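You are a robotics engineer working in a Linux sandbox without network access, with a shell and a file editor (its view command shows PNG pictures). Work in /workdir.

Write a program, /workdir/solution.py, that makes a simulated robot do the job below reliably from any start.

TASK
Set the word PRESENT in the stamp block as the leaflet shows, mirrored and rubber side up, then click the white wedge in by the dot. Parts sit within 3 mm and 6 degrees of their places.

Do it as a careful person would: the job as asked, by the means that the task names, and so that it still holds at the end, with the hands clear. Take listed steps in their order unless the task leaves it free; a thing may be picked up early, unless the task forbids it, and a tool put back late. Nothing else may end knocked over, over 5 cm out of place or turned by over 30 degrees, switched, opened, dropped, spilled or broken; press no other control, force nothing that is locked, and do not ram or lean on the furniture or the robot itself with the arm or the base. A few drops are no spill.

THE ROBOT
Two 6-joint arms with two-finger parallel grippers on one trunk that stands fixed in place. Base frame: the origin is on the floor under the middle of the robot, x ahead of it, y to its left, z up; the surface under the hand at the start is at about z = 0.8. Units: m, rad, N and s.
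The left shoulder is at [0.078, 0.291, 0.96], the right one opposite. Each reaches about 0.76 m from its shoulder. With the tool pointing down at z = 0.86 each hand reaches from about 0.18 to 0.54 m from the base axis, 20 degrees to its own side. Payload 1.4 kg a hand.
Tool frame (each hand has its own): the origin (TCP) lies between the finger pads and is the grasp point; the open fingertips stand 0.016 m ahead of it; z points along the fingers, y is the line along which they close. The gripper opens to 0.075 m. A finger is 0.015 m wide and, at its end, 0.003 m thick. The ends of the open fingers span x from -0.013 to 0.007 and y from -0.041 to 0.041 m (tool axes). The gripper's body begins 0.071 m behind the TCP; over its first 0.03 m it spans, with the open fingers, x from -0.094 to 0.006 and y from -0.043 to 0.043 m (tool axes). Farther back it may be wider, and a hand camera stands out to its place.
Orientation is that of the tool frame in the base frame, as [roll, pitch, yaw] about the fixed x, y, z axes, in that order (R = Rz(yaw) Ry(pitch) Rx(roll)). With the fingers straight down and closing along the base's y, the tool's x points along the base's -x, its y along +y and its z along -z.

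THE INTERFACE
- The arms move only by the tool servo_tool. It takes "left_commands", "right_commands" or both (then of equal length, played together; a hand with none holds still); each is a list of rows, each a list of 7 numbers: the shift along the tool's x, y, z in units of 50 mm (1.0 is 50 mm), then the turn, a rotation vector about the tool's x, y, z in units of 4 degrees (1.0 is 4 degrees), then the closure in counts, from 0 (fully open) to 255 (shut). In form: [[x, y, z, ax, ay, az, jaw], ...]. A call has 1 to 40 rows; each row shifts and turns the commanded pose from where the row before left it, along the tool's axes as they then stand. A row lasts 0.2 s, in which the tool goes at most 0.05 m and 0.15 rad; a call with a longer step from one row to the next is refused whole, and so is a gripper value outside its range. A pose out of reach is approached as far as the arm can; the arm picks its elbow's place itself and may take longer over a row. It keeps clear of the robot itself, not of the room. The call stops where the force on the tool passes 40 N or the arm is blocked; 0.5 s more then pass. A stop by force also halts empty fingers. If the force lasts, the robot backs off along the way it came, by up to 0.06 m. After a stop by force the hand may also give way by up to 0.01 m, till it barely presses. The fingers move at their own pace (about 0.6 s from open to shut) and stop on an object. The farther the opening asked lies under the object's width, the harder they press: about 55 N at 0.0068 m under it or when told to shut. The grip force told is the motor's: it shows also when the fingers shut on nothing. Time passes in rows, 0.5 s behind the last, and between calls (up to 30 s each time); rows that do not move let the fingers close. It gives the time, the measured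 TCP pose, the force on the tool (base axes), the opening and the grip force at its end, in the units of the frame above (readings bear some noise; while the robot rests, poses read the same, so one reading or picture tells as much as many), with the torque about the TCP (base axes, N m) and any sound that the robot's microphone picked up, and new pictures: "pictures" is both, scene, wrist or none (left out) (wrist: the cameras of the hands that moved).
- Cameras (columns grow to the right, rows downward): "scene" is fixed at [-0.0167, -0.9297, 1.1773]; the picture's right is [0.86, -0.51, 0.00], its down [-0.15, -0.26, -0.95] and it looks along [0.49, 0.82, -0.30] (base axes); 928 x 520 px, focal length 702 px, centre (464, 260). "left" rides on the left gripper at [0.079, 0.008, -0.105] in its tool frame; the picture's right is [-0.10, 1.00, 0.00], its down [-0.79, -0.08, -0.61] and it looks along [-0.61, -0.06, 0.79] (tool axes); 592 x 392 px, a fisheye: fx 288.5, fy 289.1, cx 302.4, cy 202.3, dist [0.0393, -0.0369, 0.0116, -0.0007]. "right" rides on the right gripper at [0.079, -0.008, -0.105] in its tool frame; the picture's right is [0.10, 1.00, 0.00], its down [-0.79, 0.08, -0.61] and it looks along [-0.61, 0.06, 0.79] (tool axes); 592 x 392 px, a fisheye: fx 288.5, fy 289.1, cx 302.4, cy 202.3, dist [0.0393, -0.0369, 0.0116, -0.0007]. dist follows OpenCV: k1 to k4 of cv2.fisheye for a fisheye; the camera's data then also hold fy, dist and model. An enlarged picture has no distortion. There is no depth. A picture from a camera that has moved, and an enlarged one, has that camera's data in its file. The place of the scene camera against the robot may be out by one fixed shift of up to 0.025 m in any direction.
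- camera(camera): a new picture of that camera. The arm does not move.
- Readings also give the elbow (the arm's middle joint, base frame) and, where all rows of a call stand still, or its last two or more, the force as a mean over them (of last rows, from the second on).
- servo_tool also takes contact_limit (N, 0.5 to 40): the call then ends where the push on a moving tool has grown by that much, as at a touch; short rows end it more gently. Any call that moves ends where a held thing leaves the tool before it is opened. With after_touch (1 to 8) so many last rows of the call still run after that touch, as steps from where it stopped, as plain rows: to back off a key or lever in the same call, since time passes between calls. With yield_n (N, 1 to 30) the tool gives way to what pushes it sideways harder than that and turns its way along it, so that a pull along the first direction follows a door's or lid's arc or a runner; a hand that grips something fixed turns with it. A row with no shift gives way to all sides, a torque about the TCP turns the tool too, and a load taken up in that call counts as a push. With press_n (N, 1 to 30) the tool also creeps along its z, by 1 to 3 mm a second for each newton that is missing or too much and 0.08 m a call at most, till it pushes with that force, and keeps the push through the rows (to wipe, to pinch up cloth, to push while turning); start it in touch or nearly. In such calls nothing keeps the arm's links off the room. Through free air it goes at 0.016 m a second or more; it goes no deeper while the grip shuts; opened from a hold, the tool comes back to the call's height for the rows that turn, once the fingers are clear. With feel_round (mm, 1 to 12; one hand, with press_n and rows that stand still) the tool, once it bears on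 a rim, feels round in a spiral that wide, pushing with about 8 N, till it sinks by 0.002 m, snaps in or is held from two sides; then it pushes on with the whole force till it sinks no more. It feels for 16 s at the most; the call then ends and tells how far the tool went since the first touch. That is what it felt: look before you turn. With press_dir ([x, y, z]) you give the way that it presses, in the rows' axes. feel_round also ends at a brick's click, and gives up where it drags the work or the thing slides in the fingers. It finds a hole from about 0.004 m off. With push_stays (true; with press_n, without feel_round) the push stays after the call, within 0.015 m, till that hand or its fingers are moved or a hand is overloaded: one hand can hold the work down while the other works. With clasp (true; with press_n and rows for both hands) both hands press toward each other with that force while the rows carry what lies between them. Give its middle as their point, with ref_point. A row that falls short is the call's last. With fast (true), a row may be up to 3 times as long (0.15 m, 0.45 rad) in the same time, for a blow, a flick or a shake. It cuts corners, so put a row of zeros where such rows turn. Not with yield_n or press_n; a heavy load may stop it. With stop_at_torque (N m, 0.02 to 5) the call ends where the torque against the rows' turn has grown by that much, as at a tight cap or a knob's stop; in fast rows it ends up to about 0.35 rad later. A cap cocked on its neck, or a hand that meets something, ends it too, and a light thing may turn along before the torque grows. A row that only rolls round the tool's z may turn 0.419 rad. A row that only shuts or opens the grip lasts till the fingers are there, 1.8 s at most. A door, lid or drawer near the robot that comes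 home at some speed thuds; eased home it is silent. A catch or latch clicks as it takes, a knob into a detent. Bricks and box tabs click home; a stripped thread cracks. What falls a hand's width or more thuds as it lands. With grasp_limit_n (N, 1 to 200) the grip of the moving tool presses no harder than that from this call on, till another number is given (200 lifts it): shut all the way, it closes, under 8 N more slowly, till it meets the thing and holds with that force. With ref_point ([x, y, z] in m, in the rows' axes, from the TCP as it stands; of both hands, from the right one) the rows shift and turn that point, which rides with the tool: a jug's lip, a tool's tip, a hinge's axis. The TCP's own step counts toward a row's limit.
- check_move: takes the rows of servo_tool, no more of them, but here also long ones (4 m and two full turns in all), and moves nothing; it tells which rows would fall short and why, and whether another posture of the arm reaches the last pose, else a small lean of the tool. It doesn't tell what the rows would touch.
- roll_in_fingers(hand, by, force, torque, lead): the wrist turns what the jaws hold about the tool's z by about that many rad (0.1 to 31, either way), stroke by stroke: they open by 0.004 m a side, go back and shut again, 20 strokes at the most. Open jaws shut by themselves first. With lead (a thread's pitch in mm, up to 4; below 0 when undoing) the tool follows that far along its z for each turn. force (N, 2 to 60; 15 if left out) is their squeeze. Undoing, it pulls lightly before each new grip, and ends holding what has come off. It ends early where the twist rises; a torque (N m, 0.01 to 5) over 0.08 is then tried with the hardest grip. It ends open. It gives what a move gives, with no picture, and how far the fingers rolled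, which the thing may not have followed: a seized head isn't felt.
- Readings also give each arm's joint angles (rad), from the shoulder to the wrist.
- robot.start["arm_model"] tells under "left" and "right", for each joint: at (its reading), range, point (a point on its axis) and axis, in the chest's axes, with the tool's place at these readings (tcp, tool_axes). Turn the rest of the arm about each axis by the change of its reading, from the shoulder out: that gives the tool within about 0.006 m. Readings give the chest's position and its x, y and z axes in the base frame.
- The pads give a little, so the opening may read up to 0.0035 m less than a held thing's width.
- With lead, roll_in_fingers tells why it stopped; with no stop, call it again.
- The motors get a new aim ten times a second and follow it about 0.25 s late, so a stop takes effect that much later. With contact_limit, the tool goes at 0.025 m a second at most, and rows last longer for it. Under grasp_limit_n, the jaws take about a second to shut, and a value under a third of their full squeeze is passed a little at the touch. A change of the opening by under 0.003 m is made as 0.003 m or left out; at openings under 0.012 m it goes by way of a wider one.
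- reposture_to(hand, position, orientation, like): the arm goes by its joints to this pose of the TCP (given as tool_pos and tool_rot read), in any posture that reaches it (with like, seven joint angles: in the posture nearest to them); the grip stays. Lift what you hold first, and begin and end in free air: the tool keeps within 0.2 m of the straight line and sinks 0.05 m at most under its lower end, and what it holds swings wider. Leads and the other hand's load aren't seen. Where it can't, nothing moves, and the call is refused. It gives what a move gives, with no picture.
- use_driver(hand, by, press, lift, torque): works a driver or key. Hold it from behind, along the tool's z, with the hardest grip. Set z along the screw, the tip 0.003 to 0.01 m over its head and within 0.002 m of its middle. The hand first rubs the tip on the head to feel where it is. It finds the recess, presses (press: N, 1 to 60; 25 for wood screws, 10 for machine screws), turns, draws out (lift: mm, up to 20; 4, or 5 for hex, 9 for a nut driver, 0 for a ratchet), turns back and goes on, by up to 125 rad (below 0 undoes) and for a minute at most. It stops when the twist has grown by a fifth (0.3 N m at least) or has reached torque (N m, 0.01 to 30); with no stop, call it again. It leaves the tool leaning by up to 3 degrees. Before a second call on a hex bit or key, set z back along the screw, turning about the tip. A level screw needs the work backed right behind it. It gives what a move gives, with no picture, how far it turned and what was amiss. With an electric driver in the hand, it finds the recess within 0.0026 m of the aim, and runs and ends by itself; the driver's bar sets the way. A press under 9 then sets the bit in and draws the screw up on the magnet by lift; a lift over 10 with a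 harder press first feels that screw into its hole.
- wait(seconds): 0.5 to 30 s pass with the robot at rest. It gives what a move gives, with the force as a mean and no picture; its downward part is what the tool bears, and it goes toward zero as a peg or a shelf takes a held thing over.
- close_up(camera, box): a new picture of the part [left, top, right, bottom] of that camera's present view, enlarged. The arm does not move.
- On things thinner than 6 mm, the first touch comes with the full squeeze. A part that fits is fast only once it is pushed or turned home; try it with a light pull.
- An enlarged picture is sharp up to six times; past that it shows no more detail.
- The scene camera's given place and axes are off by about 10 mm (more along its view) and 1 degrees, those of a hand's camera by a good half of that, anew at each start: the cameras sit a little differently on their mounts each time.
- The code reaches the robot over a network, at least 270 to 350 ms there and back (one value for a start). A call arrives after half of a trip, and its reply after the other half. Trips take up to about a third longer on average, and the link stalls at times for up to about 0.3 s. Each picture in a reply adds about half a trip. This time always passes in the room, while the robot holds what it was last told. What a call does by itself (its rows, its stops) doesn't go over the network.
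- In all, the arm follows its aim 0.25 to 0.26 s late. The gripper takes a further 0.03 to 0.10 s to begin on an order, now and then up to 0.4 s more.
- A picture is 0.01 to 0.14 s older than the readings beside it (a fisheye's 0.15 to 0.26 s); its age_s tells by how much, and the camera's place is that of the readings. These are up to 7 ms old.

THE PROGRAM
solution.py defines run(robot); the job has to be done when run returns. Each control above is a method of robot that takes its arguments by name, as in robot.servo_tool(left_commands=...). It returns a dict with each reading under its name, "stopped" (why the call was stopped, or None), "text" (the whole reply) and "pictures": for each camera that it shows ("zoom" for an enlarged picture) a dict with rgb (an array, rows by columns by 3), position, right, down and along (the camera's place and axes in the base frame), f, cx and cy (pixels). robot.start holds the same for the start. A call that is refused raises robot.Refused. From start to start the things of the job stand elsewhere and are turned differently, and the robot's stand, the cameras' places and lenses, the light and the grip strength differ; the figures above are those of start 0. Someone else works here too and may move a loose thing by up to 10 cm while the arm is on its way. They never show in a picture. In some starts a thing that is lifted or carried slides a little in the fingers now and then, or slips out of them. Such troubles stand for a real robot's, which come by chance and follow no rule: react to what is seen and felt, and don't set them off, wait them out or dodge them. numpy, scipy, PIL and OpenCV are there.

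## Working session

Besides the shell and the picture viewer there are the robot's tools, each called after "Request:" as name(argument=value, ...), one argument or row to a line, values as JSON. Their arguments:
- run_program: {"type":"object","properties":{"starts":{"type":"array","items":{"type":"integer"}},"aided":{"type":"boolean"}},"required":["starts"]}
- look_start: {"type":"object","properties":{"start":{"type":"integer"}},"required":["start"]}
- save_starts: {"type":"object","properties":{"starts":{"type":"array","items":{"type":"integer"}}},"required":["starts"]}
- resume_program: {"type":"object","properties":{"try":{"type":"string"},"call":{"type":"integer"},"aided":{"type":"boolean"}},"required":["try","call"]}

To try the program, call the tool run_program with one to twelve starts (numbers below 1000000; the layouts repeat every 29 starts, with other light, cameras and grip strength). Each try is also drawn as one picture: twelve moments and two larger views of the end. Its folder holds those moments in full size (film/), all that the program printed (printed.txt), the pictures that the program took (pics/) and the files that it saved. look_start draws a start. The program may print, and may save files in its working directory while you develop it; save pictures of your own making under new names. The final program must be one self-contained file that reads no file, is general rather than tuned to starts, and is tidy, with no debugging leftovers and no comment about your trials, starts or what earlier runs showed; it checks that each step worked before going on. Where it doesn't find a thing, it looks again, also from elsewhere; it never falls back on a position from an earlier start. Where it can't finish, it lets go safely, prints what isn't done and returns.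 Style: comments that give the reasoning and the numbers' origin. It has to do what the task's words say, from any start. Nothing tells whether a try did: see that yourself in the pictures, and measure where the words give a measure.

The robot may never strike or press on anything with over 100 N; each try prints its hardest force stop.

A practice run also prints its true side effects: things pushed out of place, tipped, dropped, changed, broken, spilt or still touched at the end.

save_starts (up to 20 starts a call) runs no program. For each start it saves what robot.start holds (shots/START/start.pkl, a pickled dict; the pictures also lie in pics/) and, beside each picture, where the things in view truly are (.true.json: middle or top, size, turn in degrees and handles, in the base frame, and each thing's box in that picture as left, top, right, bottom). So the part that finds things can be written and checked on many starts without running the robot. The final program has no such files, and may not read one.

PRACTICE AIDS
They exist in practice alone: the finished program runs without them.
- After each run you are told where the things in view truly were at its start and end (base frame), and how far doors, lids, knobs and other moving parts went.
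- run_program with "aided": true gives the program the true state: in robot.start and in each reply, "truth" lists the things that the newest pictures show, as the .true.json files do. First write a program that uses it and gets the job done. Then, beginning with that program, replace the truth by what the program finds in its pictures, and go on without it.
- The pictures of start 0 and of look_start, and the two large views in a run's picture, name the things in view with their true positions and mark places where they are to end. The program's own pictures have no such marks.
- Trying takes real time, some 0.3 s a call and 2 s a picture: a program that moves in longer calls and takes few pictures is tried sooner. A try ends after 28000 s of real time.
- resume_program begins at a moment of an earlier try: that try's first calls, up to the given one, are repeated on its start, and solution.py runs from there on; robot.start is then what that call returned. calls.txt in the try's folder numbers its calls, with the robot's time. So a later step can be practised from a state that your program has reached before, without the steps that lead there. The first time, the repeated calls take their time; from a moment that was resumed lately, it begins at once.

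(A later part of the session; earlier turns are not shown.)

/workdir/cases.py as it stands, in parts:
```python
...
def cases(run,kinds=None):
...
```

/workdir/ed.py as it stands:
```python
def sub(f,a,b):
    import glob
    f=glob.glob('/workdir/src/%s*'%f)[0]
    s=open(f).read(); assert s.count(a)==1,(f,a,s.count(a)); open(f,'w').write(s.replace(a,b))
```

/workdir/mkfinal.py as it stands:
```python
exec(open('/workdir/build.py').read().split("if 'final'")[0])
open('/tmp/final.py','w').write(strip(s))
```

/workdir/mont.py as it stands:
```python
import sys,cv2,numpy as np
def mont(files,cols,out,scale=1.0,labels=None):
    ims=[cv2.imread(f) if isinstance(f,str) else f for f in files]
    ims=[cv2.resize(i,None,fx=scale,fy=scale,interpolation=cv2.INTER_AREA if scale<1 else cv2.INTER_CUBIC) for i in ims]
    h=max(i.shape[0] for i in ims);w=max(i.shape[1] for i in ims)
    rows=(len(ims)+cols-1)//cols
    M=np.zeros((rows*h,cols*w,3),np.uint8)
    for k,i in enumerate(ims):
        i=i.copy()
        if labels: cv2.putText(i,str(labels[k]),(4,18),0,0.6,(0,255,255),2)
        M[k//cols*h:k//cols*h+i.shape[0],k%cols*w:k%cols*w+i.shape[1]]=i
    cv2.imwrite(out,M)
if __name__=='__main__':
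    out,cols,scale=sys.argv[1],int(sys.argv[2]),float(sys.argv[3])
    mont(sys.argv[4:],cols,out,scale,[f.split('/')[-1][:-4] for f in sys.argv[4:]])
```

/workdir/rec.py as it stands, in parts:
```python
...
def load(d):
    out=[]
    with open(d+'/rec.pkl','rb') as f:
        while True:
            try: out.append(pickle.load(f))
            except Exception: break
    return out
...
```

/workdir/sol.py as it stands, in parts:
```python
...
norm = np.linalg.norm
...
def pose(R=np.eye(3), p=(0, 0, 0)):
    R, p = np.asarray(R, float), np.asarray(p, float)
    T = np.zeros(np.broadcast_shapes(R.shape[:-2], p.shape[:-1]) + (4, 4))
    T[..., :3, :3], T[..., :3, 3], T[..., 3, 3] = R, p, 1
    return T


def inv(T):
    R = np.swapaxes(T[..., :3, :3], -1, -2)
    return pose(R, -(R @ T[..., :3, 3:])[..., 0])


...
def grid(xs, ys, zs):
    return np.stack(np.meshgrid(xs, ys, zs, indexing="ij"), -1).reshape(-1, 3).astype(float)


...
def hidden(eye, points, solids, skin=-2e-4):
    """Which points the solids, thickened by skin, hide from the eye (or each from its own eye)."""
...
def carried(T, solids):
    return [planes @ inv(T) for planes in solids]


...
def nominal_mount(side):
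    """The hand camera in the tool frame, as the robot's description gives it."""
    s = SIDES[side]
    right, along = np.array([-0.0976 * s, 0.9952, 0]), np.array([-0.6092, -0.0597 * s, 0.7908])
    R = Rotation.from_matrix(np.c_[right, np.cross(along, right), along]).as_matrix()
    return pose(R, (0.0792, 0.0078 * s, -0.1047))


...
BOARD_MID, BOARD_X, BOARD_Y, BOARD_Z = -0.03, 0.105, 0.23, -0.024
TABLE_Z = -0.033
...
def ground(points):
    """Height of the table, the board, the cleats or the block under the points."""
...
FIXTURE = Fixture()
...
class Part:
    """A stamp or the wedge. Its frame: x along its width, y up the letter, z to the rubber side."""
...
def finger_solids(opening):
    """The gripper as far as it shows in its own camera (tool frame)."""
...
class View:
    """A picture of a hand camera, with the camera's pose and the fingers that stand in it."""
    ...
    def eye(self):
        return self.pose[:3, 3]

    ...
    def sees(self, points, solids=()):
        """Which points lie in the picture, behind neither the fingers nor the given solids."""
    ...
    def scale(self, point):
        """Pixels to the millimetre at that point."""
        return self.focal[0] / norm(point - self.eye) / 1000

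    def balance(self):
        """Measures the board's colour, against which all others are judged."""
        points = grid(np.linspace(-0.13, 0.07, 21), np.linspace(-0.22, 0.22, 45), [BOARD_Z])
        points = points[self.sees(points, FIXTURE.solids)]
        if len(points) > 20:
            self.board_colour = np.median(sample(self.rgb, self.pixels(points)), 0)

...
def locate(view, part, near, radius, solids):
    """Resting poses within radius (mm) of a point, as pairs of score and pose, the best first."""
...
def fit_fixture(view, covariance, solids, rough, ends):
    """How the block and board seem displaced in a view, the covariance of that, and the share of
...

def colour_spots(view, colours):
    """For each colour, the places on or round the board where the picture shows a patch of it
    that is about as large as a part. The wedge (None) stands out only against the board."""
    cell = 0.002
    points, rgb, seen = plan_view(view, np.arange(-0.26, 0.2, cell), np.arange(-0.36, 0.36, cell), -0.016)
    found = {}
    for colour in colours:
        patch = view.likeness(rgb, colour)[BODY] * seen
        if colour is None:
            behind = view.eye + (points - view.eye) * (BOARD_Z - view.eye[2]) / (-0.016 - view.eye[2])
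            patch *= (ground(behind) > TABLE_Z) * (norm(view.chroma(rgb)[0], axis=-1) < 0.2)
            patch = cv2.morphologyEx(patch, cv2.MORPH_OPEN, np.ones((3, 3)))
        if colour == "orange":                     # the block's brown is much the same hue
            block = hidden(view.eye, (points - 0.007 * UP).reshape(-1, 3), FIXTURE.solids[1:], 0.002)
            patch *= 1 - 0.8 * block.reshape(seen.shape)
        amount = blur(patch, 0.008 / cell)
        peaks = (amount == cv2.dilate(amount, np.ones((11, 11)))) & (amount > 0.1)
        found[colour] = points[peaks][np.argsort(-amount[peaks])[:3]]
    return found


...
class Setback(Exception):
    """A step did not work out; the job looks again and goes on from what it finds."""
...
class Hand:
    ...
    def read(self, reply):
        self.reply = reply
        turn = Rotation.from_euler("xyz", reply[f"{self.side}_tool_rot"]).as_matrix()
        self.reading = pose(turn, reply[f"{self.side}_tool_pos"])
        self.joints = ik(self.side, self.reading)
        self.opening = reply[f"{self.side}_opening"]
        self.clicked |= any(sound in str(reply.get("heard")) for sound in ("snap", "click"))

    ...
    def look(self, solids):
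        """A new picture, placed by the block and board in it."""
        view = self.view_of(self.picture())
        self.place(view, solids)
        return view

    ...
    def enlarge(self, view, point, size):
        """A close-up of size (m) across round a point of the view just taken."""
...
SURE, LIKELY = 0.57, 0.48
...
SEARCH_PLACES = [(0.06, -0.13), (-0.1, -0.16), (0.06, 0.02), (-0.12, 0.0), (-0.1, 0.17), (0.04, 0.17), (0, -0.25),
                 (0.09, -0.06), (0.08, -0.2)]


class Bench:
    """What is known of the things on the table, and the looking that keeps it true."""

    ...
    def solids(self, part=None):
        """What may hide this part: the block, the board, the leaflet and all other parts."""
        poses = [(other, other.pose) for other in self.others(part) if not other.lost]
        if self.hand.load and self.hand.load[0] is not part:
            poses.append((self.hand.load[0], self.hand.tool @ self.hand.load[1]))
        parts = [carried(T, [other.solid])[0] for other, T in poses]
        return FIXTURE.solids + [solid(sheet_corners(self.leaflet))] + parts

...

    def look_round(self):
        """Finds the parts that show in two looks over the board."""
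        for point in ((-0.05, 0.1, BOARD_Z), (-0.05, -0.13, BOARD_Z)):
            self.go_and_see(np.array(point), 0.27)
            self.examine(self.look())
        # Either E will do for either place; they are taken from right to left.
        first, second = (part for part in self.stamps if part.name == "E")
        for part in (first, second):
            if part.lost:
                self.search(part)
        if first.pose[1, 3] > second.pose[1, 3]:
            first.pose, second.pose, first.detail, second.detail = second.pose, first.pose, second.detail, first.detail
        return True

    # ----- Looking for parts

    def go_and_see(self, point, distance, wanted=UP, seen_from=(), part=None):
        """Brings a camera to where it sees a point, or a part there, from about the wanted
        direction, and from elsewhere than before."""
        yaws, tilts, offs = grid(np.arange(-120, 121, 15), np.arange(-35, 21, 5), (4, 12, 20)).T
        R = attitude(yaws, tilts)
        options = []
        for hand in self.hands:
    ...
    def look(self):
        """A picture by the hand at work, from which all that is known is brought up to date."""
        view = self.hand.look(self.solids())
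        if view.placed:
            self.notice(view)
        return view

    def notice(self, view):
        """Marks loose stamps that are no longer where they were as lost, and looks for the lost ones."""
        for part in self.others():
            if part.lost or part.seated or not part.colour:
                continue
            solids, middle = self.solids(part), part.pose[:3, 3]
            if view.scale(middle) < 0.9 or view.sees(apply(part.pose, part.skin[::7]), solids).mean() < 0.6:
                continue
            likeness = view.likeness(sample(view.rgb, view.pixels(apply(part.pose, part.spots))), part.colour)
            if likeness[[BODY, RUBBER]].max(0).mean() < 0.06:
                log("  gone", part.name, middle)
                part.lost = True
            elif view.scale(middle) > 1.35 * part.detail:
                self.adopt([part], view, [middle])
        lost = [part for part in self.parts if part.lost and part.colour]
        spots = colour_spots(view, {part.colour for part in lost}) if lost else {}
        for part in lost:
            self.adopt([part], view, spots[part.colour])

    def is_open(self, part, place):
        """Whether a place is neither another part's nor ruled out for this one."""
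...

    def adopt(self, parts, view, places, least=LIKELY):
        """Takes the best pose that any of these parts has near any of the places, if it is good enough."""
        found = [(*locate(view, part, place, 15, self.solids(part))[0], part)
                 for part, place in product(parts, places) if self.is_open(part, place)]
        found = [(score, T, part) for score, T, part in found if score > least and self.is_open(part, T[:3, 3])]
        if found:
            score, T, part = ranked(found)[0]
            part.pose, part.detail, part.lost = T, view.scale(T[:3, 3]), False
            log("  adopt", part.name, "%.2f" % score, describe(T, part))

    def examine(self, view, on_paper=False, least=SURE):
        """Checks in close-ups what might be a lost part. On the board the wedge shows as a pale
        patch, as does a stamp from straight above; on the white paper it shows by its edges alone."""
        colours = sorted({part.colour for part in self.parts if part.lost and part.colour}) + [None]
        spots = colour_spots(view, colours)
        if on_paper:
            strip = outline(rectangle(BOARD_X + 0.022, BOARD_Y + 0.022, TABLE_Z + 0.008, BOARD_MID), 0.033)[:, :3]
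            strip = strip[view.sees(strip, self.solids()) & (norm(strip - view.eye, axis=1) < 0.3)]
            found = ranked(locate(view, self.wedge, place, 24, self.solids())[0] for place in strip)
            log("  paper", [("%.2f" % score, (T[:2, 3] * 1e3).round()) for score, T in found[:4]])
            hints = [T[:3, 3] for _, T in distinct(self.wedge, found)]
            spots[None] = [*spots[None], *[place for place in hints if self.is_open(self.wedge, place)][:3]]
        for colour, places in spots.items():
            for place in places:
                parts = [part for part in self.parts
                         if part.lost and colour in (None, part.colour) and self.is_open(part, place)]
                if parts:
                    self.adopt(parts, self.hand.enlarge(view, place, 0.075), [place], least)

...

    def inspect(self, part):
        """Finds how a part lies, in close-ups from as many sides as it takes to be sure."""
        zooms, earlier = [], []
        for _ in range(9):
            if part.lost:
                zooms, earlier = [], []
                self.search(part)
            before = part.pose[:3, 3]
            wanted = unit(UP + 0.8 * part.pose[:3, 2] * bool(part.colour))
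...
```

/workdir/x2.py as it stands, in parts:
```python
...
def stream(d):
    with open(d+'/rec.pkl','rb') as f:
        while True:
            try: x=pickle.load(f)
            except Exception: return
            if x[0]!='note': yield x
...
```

View /workdir/m2.png

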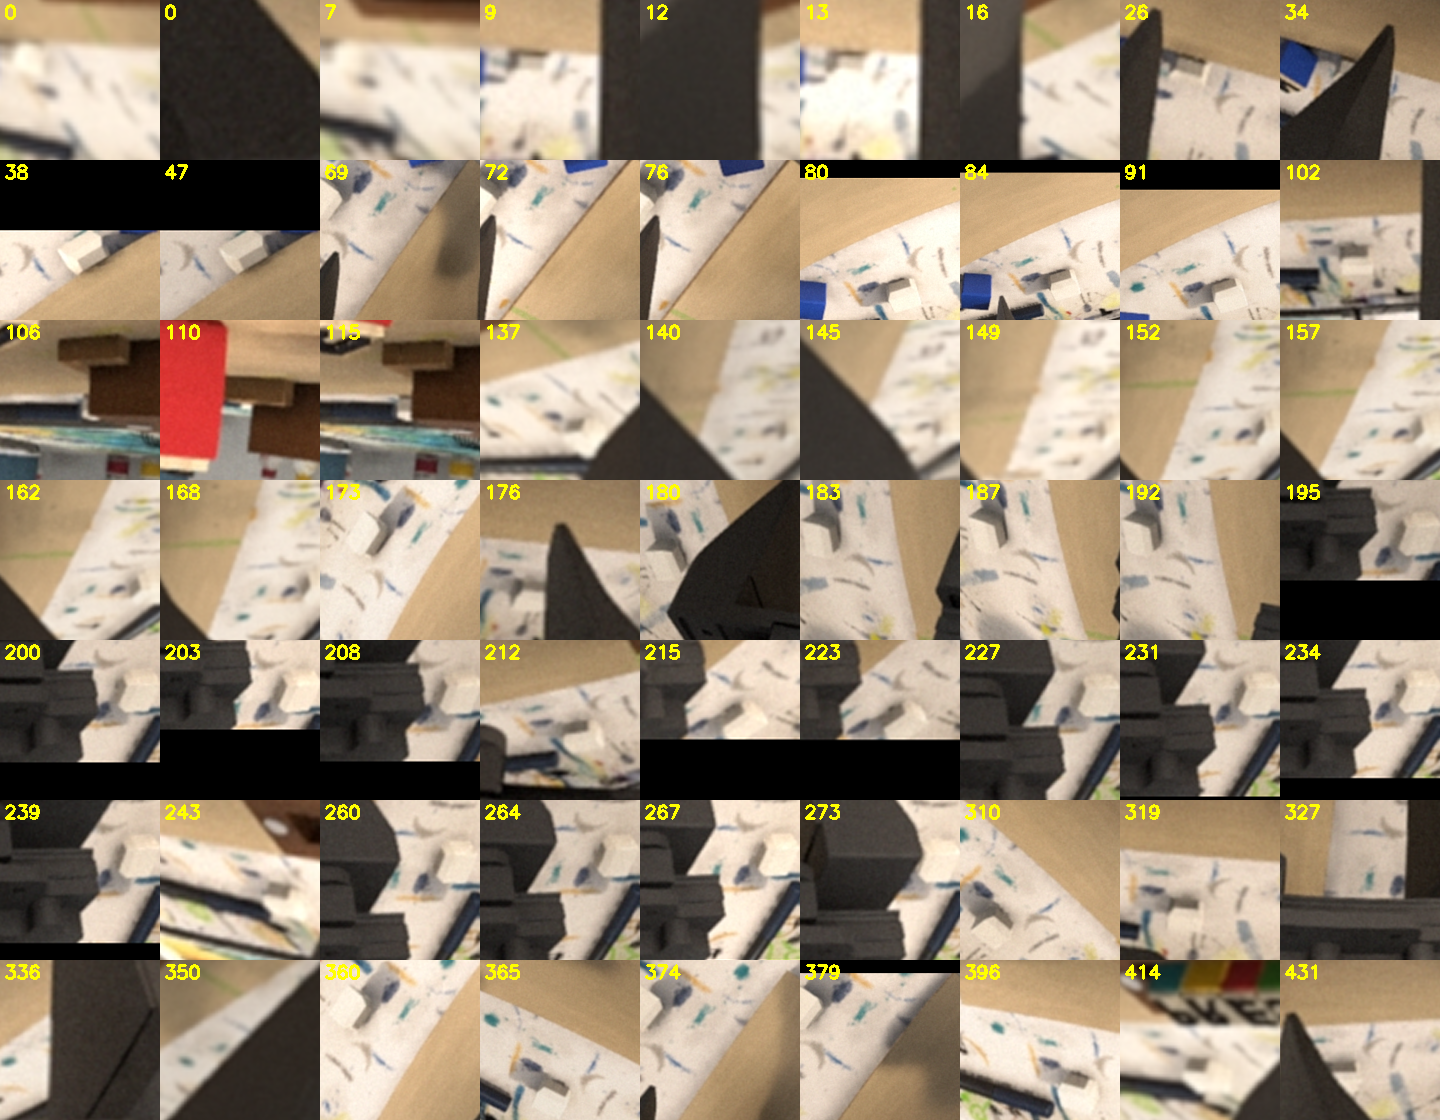

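View /workdir/m1.png

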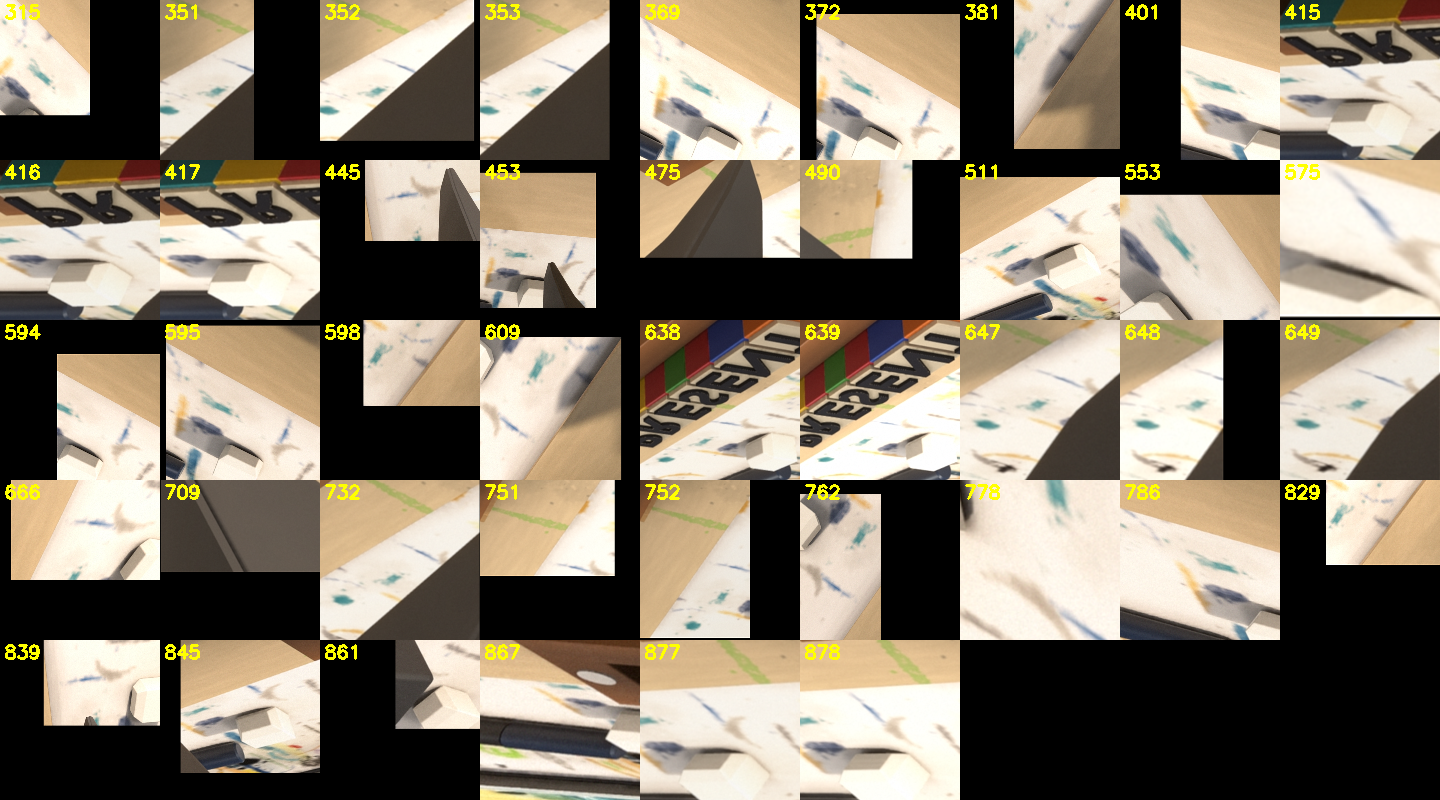

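```bash
cd /workdir; sed -n 44,82p runs/016_start104/calls.txt | tr '\n' ';'; python3 - <<'E'
import glob,cv2
from mont import mont
fs=[f for f in sorted(glob.glob('runs/016_start104/pics/*.png'),key=lambda f:int(f.split('/')[-1].split('_')[0])) if 47<=int(f.split('/')[-1].split('_')[0])<=80 and 'zoom' not in f]
mont(fs[-9:],3,'m1.png',0.85,[f.split('/')[-1] for f in fs[-9:]])
E
```

```text
44 83.4 s servo_tool;45 83.8 s camera;46 84.3 s close_up;47 86.1 s servo_tool;48 86.4 s camera;49 86.9 s close_up;50 88.7 s servo_tool;51 90.1 s servo_tool;52 92.3 s servo_tool;53 92.7 s camera;54 93.2 s close_up;55 102.0 s servo_tool;56 102.3 s camera;57 103.5 s close_up;58 106.3 s servo_tool;59 106.7 s camera;60 107.2 s close_up;61 110.9 s servo_tool;62 111.2 s camera;63 111.8 s close_up;64 122.8 s servo_tool;65 123.2 s camera;66 123.7 s close_up;67 125.3 s servo_tool;68 126.9 s servo_tool;69 127.3 s camera;70 127.8 s close_up;71 129.6 s servo_tool;72 130.8 s servo_tool;73 132.3 s servo_tool;74 134.1 s servo_tool;75 134.5 s camera;76 135.0 s close_up;77 142.3 s servo_tool;78 142.6 s camera;79 143.2 s close_up;80 145.4 s servo_tool;81 146.6 s servo_tool;82 148.8 s servo_tool;
```

View /workdir/m1.png

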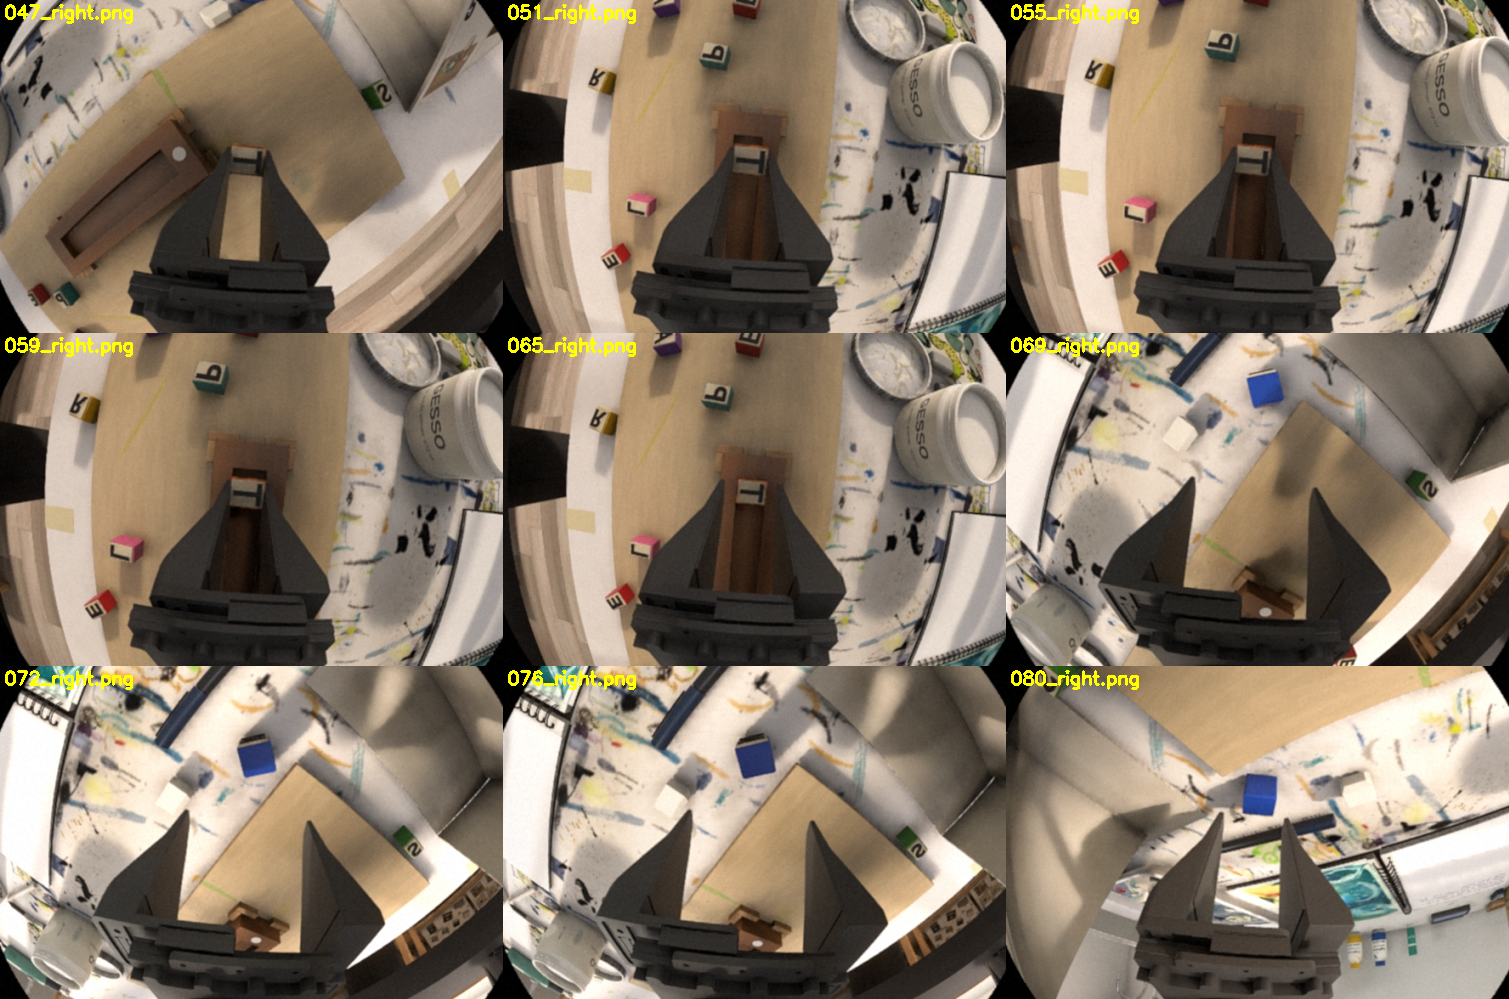

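```bash
cd /workdir; cat > p104.py <<'E'
import glob,cv2,json,numpy as np,sys,pickle
from sol import *
d='016_start104'; B=np.array([.505,-.0595,.833])
fs=sorted(glob.glob('runs/%s/pics/*.png'%d),key=lambda f:int(f.split('/')[-1].split('_')[0]))
out=[]
W=Part('wedge',None,.014)
for f in fs:
    n=int(f.split('/')[-1].split('_')[0])
    if n<305 or n>870 or 'zoom' in f: continue
    side='left' if 'left' in f else 'right'
    j=json.load(open(f[:-3]+'json')); j['rgb']=cv2.imread(f)[:,:,::-1].copy()
    cam=pose(np.c_[j['right'],j['down'],j['along']],np.array(j['position'])-B)
    V=View(j,cam,carried(inv(nominal_mount(side)),finger_solids(.075)))
    cov=np.diag([.015**2]*3+[.04**2]*3)
    T,_,share=fit_fixture(V,cov,FIXTURE.solids,True,True)
    if share<.66: print(n,'unplaced',round(share,2)); continue
    V.pose=inv(T)@V.pose; V.balance()
    P=np.array([.122,-.16,-.026])
    if not V.sees(P[None],FIXTURE.solids)[0]: continue
    s,T=locate(V,W,P,24,FIXTURE.solids)[0]
    print(n,side,'%.2f'%share,'dist %.2f'%norm(P-V.eye),'score %.2f'%s,(T[:3,3]*1e3).round(),flush=True)
    out.append((n,f,j,V.pose,V.fingers,V.board_colour))
pickle.dump(out,open('v104.pkl','wb'))
E
python3 p104.py
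```

```text
310 right 0.69 dist 0.24 score 0.41 [ 134. -157.  -26.]
319 right 0.78 dist 0.36 score 0.39 [ 115. -181.  -26.]
327 unplaced 0.62
360 right 0.91 dist 0.25 score 0.39 [ 131. -161.  -26.]
365 right 0.85 dist 0.23 score 0.40 [ 134. -157.  -26.]
374 right 0.85 dist 0.22 score 0.43 [ 133. -157.  -26.]
379 right 0.80 dist 0.18 score 0.46 [ 132. -157.  -26.]
396 right 0.86 dist 0.29 score 0.40 [  95. -165.  -26.]
414 left 0.77 dist 0.49 score 0.39 [ 136. -159.  -26.]
439 right 0.89 dist 0.24 score 0.39 [ 108. -164.  -23.]
448 right 0.82 dist 0.21 score 0.40 [ 132. -162.  -26.]
455 right 0.86 dist 0.32 score 0.41 [ 134. -157.  -26.]
464 right 0.72 dist 0.39 score 0.39 [ 125. -177.  -23.]
480 left 0.69 dist 0.40 score 0.39 [ 106. -142.  -23.]
489 left 0.80 dist 0.53 score 0.38 [ 110. -142.  -23.]
496 left 0.81 dist 0.57 score 0.38 [ 109. -142.  -26.]
505 right 0.86 dist 0.32 score 0.40 [ 134. -157.  -26.]
514 right 0.85 dist 0.35 score 0.40 [ 134. -157.  -26.]
522 right 0.89 dist 0.28 score 0.39 [ 128. -189.  -23.]
539 right 0.76 dist 0.36 score 0.42 [ 134. -157.  -26.]
547 right 0.75 dist 0.23 score 0.45 [ 134. -157.  -26.]
582 unplaced 0.0
589 right 0.86 dist 0.22 score 0.40 [ 134. -157.  -26.]
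597 unplaced 0.0
602 right 0.80 dist 0.17 score 0.44 [ 135. -157.  -26.]
611 right 0.75 dist 0.37 score 0.40 [ 135. -157.  -26.]
620 unplaced 0.38
637 unplaced 0.65
643 left 0.71 dist 0.49 score 0.38 [ 111. -148.  -26.]
646 left 0.76 dist 0.53 score 0.38 [ 107. -182.  -22.]
654 unplaced 0.64
662 right 0.93 dist 0.25 score 0.42 [ 134. -157.  -26.]
668 right 0.89 dist 0.24 score 0.39 [ 111. -149.  -26.]
676 right 0.85 dist 0.22 score 0.41 [ 148. -155.  -23.]
683 right 0.82 dist 0.33 score 0.42 [ 134. -157.  -26.]
692 right 0.87 dist 0.35 score 0.40 [ 134. -157.  -26.]
700 left 0.77 dist 0.45 score 0.39 [ 110. -141.  -23.]
716 left 0.82 dist 0.55 score 0.38 [ 109. -141.  -26.]
720 left 0.85 dist 0.41 score 0.39 [ 154. -191.  -26.]
723 left 0.83 dist 0.43 score 0.38 [ 134. -157.  -26.]
749 left 0.73 dist 0.51 score 0.38 [ 115. -156.  -23.]
757 right 0.71 dist 0.28 score 0.44 [ 133. -158.  -26.]
780 right 0.86 dist 0.29 score 0.39 [ 134. -157.  -26.]
788 right 0.85 dist 0.38 score 0.39 [  88. -149.  -23.]
813 unplaced 0.0
828 unplaced 0.0
834 right 0.83 dist 0.20 score 0.45 [ 133. -158.  -26.]
865 right 0.73 dist 0.52 score 0.39 [ 153. -170.  -26.]
```

```bash
cd /workdir; cat > w21.py <<'E'
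import glob,cases,wl,time,sys,pickle,json,cv2
from sol import *
np.set_printoptions(precision=2,suppress=True)
W=Part('wedge',None,.014); rng=np.random.default_rng(0); R=int(sys.argv[1]); H=float(sys.argv[2])
def src():
    for c in wl.stream(('inspect',)):
        if c['truth'] and c['truth']['c'][2]<-.0195 and c['truth']['c'][0]>.07: yield c['id'],c['view'],c['truth']['c'],c['solids']
    for d in ('015_start40','015_start46','015_start1','015_start7','015_start37'):
        for c in cases.cases(d,('inspect',)):
            if not c['colour'] and c['truth'] and c['truth']['c'][2]<-.0195: yield d[9:]+':%d'%c['n'],c['view'],c['truth']['c'],c['solids']
    v=pickle.load(open('v104.pkl','rb'))
    for n in (415,416,417,511,595,638,639,845,369,372):
        w=[x for x in v if x[0]<n][-1]
        if n-w[0]>8: continue
        f='runs/016_start104/pics/%03d_zoom.png'%n; j=json.load(open(f[:-3]+'json')); j['rgb']=cv2.imread(f)[:,:,::-1].copy()
        V=View(j,w[3],w[4]); V.board_colour=w[5]; yield '104:%d'%n,V,np.array([.134,-.157,-.026]),FIXTURE.solids
ok=[];t=time.time()
for name,V,c,S in src():
    out=[]
    for k in range(4):
        near=np.r_[c[:2]+rng.uniform(-H,H,2),-.025]
        s,T=locate(V,W,near,R,S)[0]; good=norm(T[:3,3]-c)<.009; out.append('%.2f%s'%(s,'' if good else 'x')); ok.append(good and s>SURE)
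    print(name,'%.1f px/mm'%V.scale(c),*out,flush=True)
print(np.mean(ok),(time.time()-t)/len(ok))
E
python3 w21.py 28 .02
```

```text
14/1:272 6.8 px/mm 0.78 0.78 0.78 0.78
14/1:275 7.4 px/mm 0.84 0.84 0.84 0.83
14/1:278 7.4 px/mm 0.80 0.80 0.80 0.80
14/2:382 6.7 px/mm 0.77 0.77 0.77 0.77
14/2:385 6.8 px/mm 0.65 0.56 0.65 0.55
14/2:388 6.8 px/mm 0.80 0.80 0.80 0.80
14/21:297 6.7 px/mm 0.72 0.72 0.72 0.72
14/26:623 6.6 px/mm 0.45x 0.61 0.61 0.45x
14/26:626 6.8 px/mm 0.42 0.69 0.69 0.42
11/2:394 7.4 px/mm 0.84 0.84 0.84 0.84
11/2:397 6.8 px/mm 0.73 0.73 0.73 0.73
11/21:357 6.7 px/mm 0.72 0.73 0.72 0.73
11/21:375 6.8 px/mm 0.84 0.84 0.84 0.84
11/21:380 6.7 px/mm 0.82 0.82 0.82 0.82
11/21:400 6.8 px/mm 0.85 0.85 0.85 0.85
11/21:405 6.7 px/mm 0.67 0.67 0.67 0.67
11/7:391 6.6 px/mm 0.65 0.65 0.65 0.64
11/7:396 6.8 px/mm 0.68 0.68 0.68 0.68
11/7:508 6.4 px/mm 0.64 0.68 0.65 0.64
11/8:310 6.4 px/mm 0.63 0.64 0.64 0.64
40:481 6.9 px/mm 0.76 0.76 0.76 0.76
46:272 7.7 px/mm 0.69 0.69 0.69 0.69
46:280 6.8 px/mm 0.64 0.64 0.64 0.64
46:288 6.8 px/mm 0.79 0.79 0.79 0.79
1:255 6.8 px/mm 0.78 0.79 0.79 0.78
7:398 6.6 px/mm 0.65 0.65 0.65 0.65
37:297 6.8 px/mm 0.84 0.83 0.83 0.83
104:415 1.9 px/mm 0.50 0.50 0.50 0.50
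104:416 2.2 px/mm 0.54 0.54 0.54 0.54
104:417 2.1 px/mm 0.52 0.52 0.52 0.52
104:511 4.4 px/mm 0.48 0.48 0.48 0.48
104:595 4.7 px/mm 0.61 0.61 0.62 0.62
104:369 4.6 px/mm 0.52 0.52 0.52 0.52
104:372 4.9 px/mm 0.61 0.61 0.61 0.61
0.8088235294117647 0.7084094461272744
```

```bash
cd /workdir; cat > w22.py <<'E'
import glob,sys,pickle,json,cv2
from sol import *
W=Part('wedge',None,.014)
v=pickle.load(open('v104.pkl','rb')); wide=sorted(int(f.split('/')[-1].split('_')[0]) for f in glob.glob('runs/016_start104/pics/*t.png'))
res=[]
for w in v:
    nxt=min(n for n in wide if n>w[0])
    for n in range(w[0]+1,nxt):
        f='runs/016_start104/pics/%03d_zoom.png'%n
        try: j=json.load(open(f[:-3]+'json'))
        except Exception: continue
        j['rgb']=cv2.imread(f)[:,:,::-1].copy(); V=View(j,w[3],w[4]); V.board_colour=w[5]
        h,wd=j['rgb'].shape[:2]; ray=V.pose[:3,:3]@np.r_[(np.array([wd/2,h/2])-V.centre)/V.focal,1]; P=V.eye+ray*(-.025-V.eye[2])/ray[2]
        if ground(P)>TABLE_Z or V.scale(P)<3.3: continue
        s,T=locate(V,W,P,28,FIXTURE.solids)[0]
        if norm(T[:3,3]-[.134,-.157,-.026])>.012: res.append((round(s,2),n,(T[:2,3]*1e3).round().tolist()))
        else: print('true',n,round(s,2))
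res.sort(reverse=True); print(len(res),res[:14]); print(np.percentile([r[0] for r in res],[50,75,90]))
E
python3 w22.py
```

```text
true 385 0.62
true 401 0.28
true 511 0.48
true 553 0.59
true 762 0.77
86 [(np.float64(0.47), 644, [91.0, 238.0]), (np.float64(0.46), 840, [81.0, -230.0]), (np.float64(0.46), 650, [91.0, 242.0]), (np.float64(0.44), 500, [118.0, 252.0]), (np.float64(0.43), 400, [88.0, -54.0]), (np.float64(0.42), 501, [81.0, 220.0]), (np.float64(0.41), 705, [90.0, 97.0]), (np.float64(0.41), 453, [118.0, -182.0]), (np.float64(0.38), 785, [87.0, 1.0]), (np.float64(0.38), 753, [87.0, 214.0]), (np.float64(0.38), 673, [83.0, -23.0]), (np.float64(0.37), 674, [119.0, -125.0]), (np.float64(0.37), 502, [115.0, 250.0]), (np.float64(0.37), 446, [83.0, -23.0])]
[0.285 0.35  0.38 ]
```

```bash
cd /workdir; python3 - <<'E'
from ed import sub
sub('5','''def colour_spots(view, colours):
    """For each colour, the places on or round the board where the picture shows a patch of it
    that is about as large as a part. The wedge (None) stands out only against the board."""
''','''def colour_spots(view, colours, solids):
    """For each colour, the places on or round the board where the picture shows a patch of it
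    that is about as large as a part. The wedge (None) stands out only against the bare board."""
''')
sub('5','''            patch = cv2.morphologyEx(''','''            patch[patch > 0] *= ~hidden(view.eye, points[patch > 0], solids, 0.002)
            patch = cv2.morphologyEx(''')
sub('9','''colour_spots(view, {part.colour for part in lost}) if''','''colour_spots(view, {part.colour for part in lost}, self.solids()) if''')
sub('9','''                 (0.09, -0.06), (0.08, -0.2)]
''','''                 (0.09, -0.06), (0.08, -0.2)]
# The middles of 41 mm tiles that cover the board and 8 cm of the table round it.
TILES = grid(np.linspace(-0.195, 0.135, 9), np.linspace(-0.29, 0.29, 15), [0])
TILES[:, 2] = ground(TILES) + 0.008
''')
s=open('src/9_job.py').read()
a=s.index('    def look_round(self):'); b=s.index('    # ----- Looking for parts')
s=s[:a]+'''    def look_round(self):
        """Looks for all parts before any is touched, as a hand might knock one that it has overlooked."""
        for point in ((-0.05, 0.1, BOARD_Z), (-0.05, -0.13, BOARD_Z)):
            self.go_and_see(np.array(point), 0.27)
            self.examine(self.look())
        for part in self.parts:
            if part.lost:
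                self.search(part, 1)
        # Either E will do for either place; they are taken from right to left.
        first, second = (part for part in self.stamps if part.name == "E")
        if not first.lost and not second.lost and first.pose[1, 3] > second.pose[1, 3]:
            first.pose, second.pose = second.pose, first.pose
            first.detail, second.detail = second.detail, first.detail
        return True

'''+s[b:]
a=s.index('    def examine(self'); b=s.index('    def inspect(self')
s=s[:a]+'''    def examine(self, view, least=SURE):
        """Checks in close-ups the patches of colour that might be lost parts. A pale patch may be
        the wedge, or any stamp seen from straight above."""
        colours = sorted({part.colour for part in self.parts if part.lost and part.colour}) + [None]
        for colour, places in colour_spots(view, colours, self.solids()).items():
            for place in places:
                parts = [part for part in self.parts
                         if part.lost and colour in (None, part.colour) and self.is_open(part, place)]
                if parts:
                    self.adopt(parts, self.hand.enlarge(view, place, 0.075), [place], least)

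    def comb(self, view, point, board_too):
        """On the table's white paper the wedge shows by faint edges alone, and only in close-ups.
        So these are taken tile by tile, from a point outward."""
        tiles = TILES[(board_too | (ground(TILES) == TABLE_Z)) & view.sees(TILES, self.solids())]
        for tile in sorted(tiles, key=lambda tile: norm(tile - point)):
            if self.wedge.lost and norm(tile - point) < 0.125:
                self.adopt([self.wedge], self.hand.enlarge(view, tile, 0.085), [tile], radius=29)

    def search(self, part, rounds):
        """Looks where the part was last, then goes on with its rounds over the board, each from
        other sides than those before. Tells whether something like the part has turned up."""
        def found_at(x, y, distance, seen_from, thorough):
            point = np.array([x, y, BOARD_Z])
            self.go_and_see(point, distance, seen_from=seen_from)
            view = self.look()
            if part.lost:
                self.examine(view, LIKELY if thorough else SURE)
            if part is self.wedge:
                self.comb(view, point, thorough)
            return not part.lost

        if part.pose is not None and found_at(*part.pose[:2, 3], 0.23, [], True):
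            return True
        for _ in range(rounds * len(SEARCH_PLACES)):
            done, k = divmod(len(part.sought), len(SEARCH_PLACES))
            if done > 1 and k == 0:                # it may have been ruled out wrongly, or taken for another
                self.ruled_out.clear()
                for other in self.parts:
                    other.lost = not other.seated
            try:
                if found_at(*SEARCH_PLACES[k], (0.22, 0.18, 0.28)[done % 3], part.sought[k::len(SEARCH_PLACES)], done > 0):
                    return True
            finally:
                part.sought.append((self.hand.tool @ self.hand.mount)[:3, 3])
        return False

'''+s[b:]
open('src/9_job.py','w').write(s)
sub('9','''                self.search(part)
            before''','''                if not self.search(part, 3):
                    raise Setback(f"the {part.name} was not found")
            before''')
sub('9','''    def adopt(self, parts, view, places, least=LIKELY):
        """Takes the best pose that any of these parts has near any of the places, if it is good enough."""
        found = [(*locate(view, part, place, 15, self.solids(part))[0], part)''','''    def adopt(self, parts, view, places, least=LIKELY, radius=15):
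        """Takes the best pose of any of these parts within radius (mm) of any place, if it is good enough."""
        found = [(*locate(view, part, place, radius, self.solids(part))[0], part)''')
sub('9','''                if found_at(*SEARCH_PLACES[k], (0.22, 0.18, 0.28)[done % 3], part.sought[k::len(SEARCH_PLACES)], done > 0):
''','''                distance = (0.22, 0.18, 0.28)[done % 3]
                if found_at(*SEARCH_PLACES[k], distance, part.sought[k::len(SEARCH_PLACES)], done > 0):
''')
E
python3 build.py; python3 mkfinal.py; python3 lint.py /tmp/final.py; awk 'length>120{print FNR": "$0}' /tmp/final.py
python3 - <<'E'
from sol import *
S=np.array(SEARCH_PLACES); d=norm(TILES[:,None,:2]-S,axis=-1)
print(((d<.125).sum(1)*np.where(ground(TILES)==TABLE_Z,1,-1)).reshape(9,15)); print(((d<.125)&(ground(TILES)==TABLE_Z)[:,None]).sum(0),(d<.125).sum(0))
E
```

```text
unused globals {'run'}
unused attrs set()
unknown attrs set()
long lines []
[[ 0  0  1  1  1  2  1  1  1  1  1  1  1  1  0]
 [ 0  1  1  1  1  2  1  1  1  2  1  1  1  1  0]
 [ 1  2 -2 -1 -2 -2 -2 -1 -1 -2 -2 -1 -1  1  1]
 [ 1  2 -2 -2 -1 -2 -2 -1 -1 -2 -2 -2 -2  1  1]
 [ 1  3 -4 -4 -2 -4 -3 -2 -2 -4 -2 -2 -2  2  0]
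 [ 2  2 -4 -4 -4 -3 -3 -2 -1 -2 -3 -2 -2  1  1]
 [ 2  3 -3 -4 -3 -4 -3 -2 -2 -2 -2 -1 -1  1  1]
 [ 2  3  3  3  3  4  3  2  2  2  2  1  1  1  0]
 [ 1  1  2  3  3  2  3  2  2  1  1  1  1  1  0]]
[12 12 10 10 14 14 13 12 16] [26 29 26 27 29 29 22 24 25]
```

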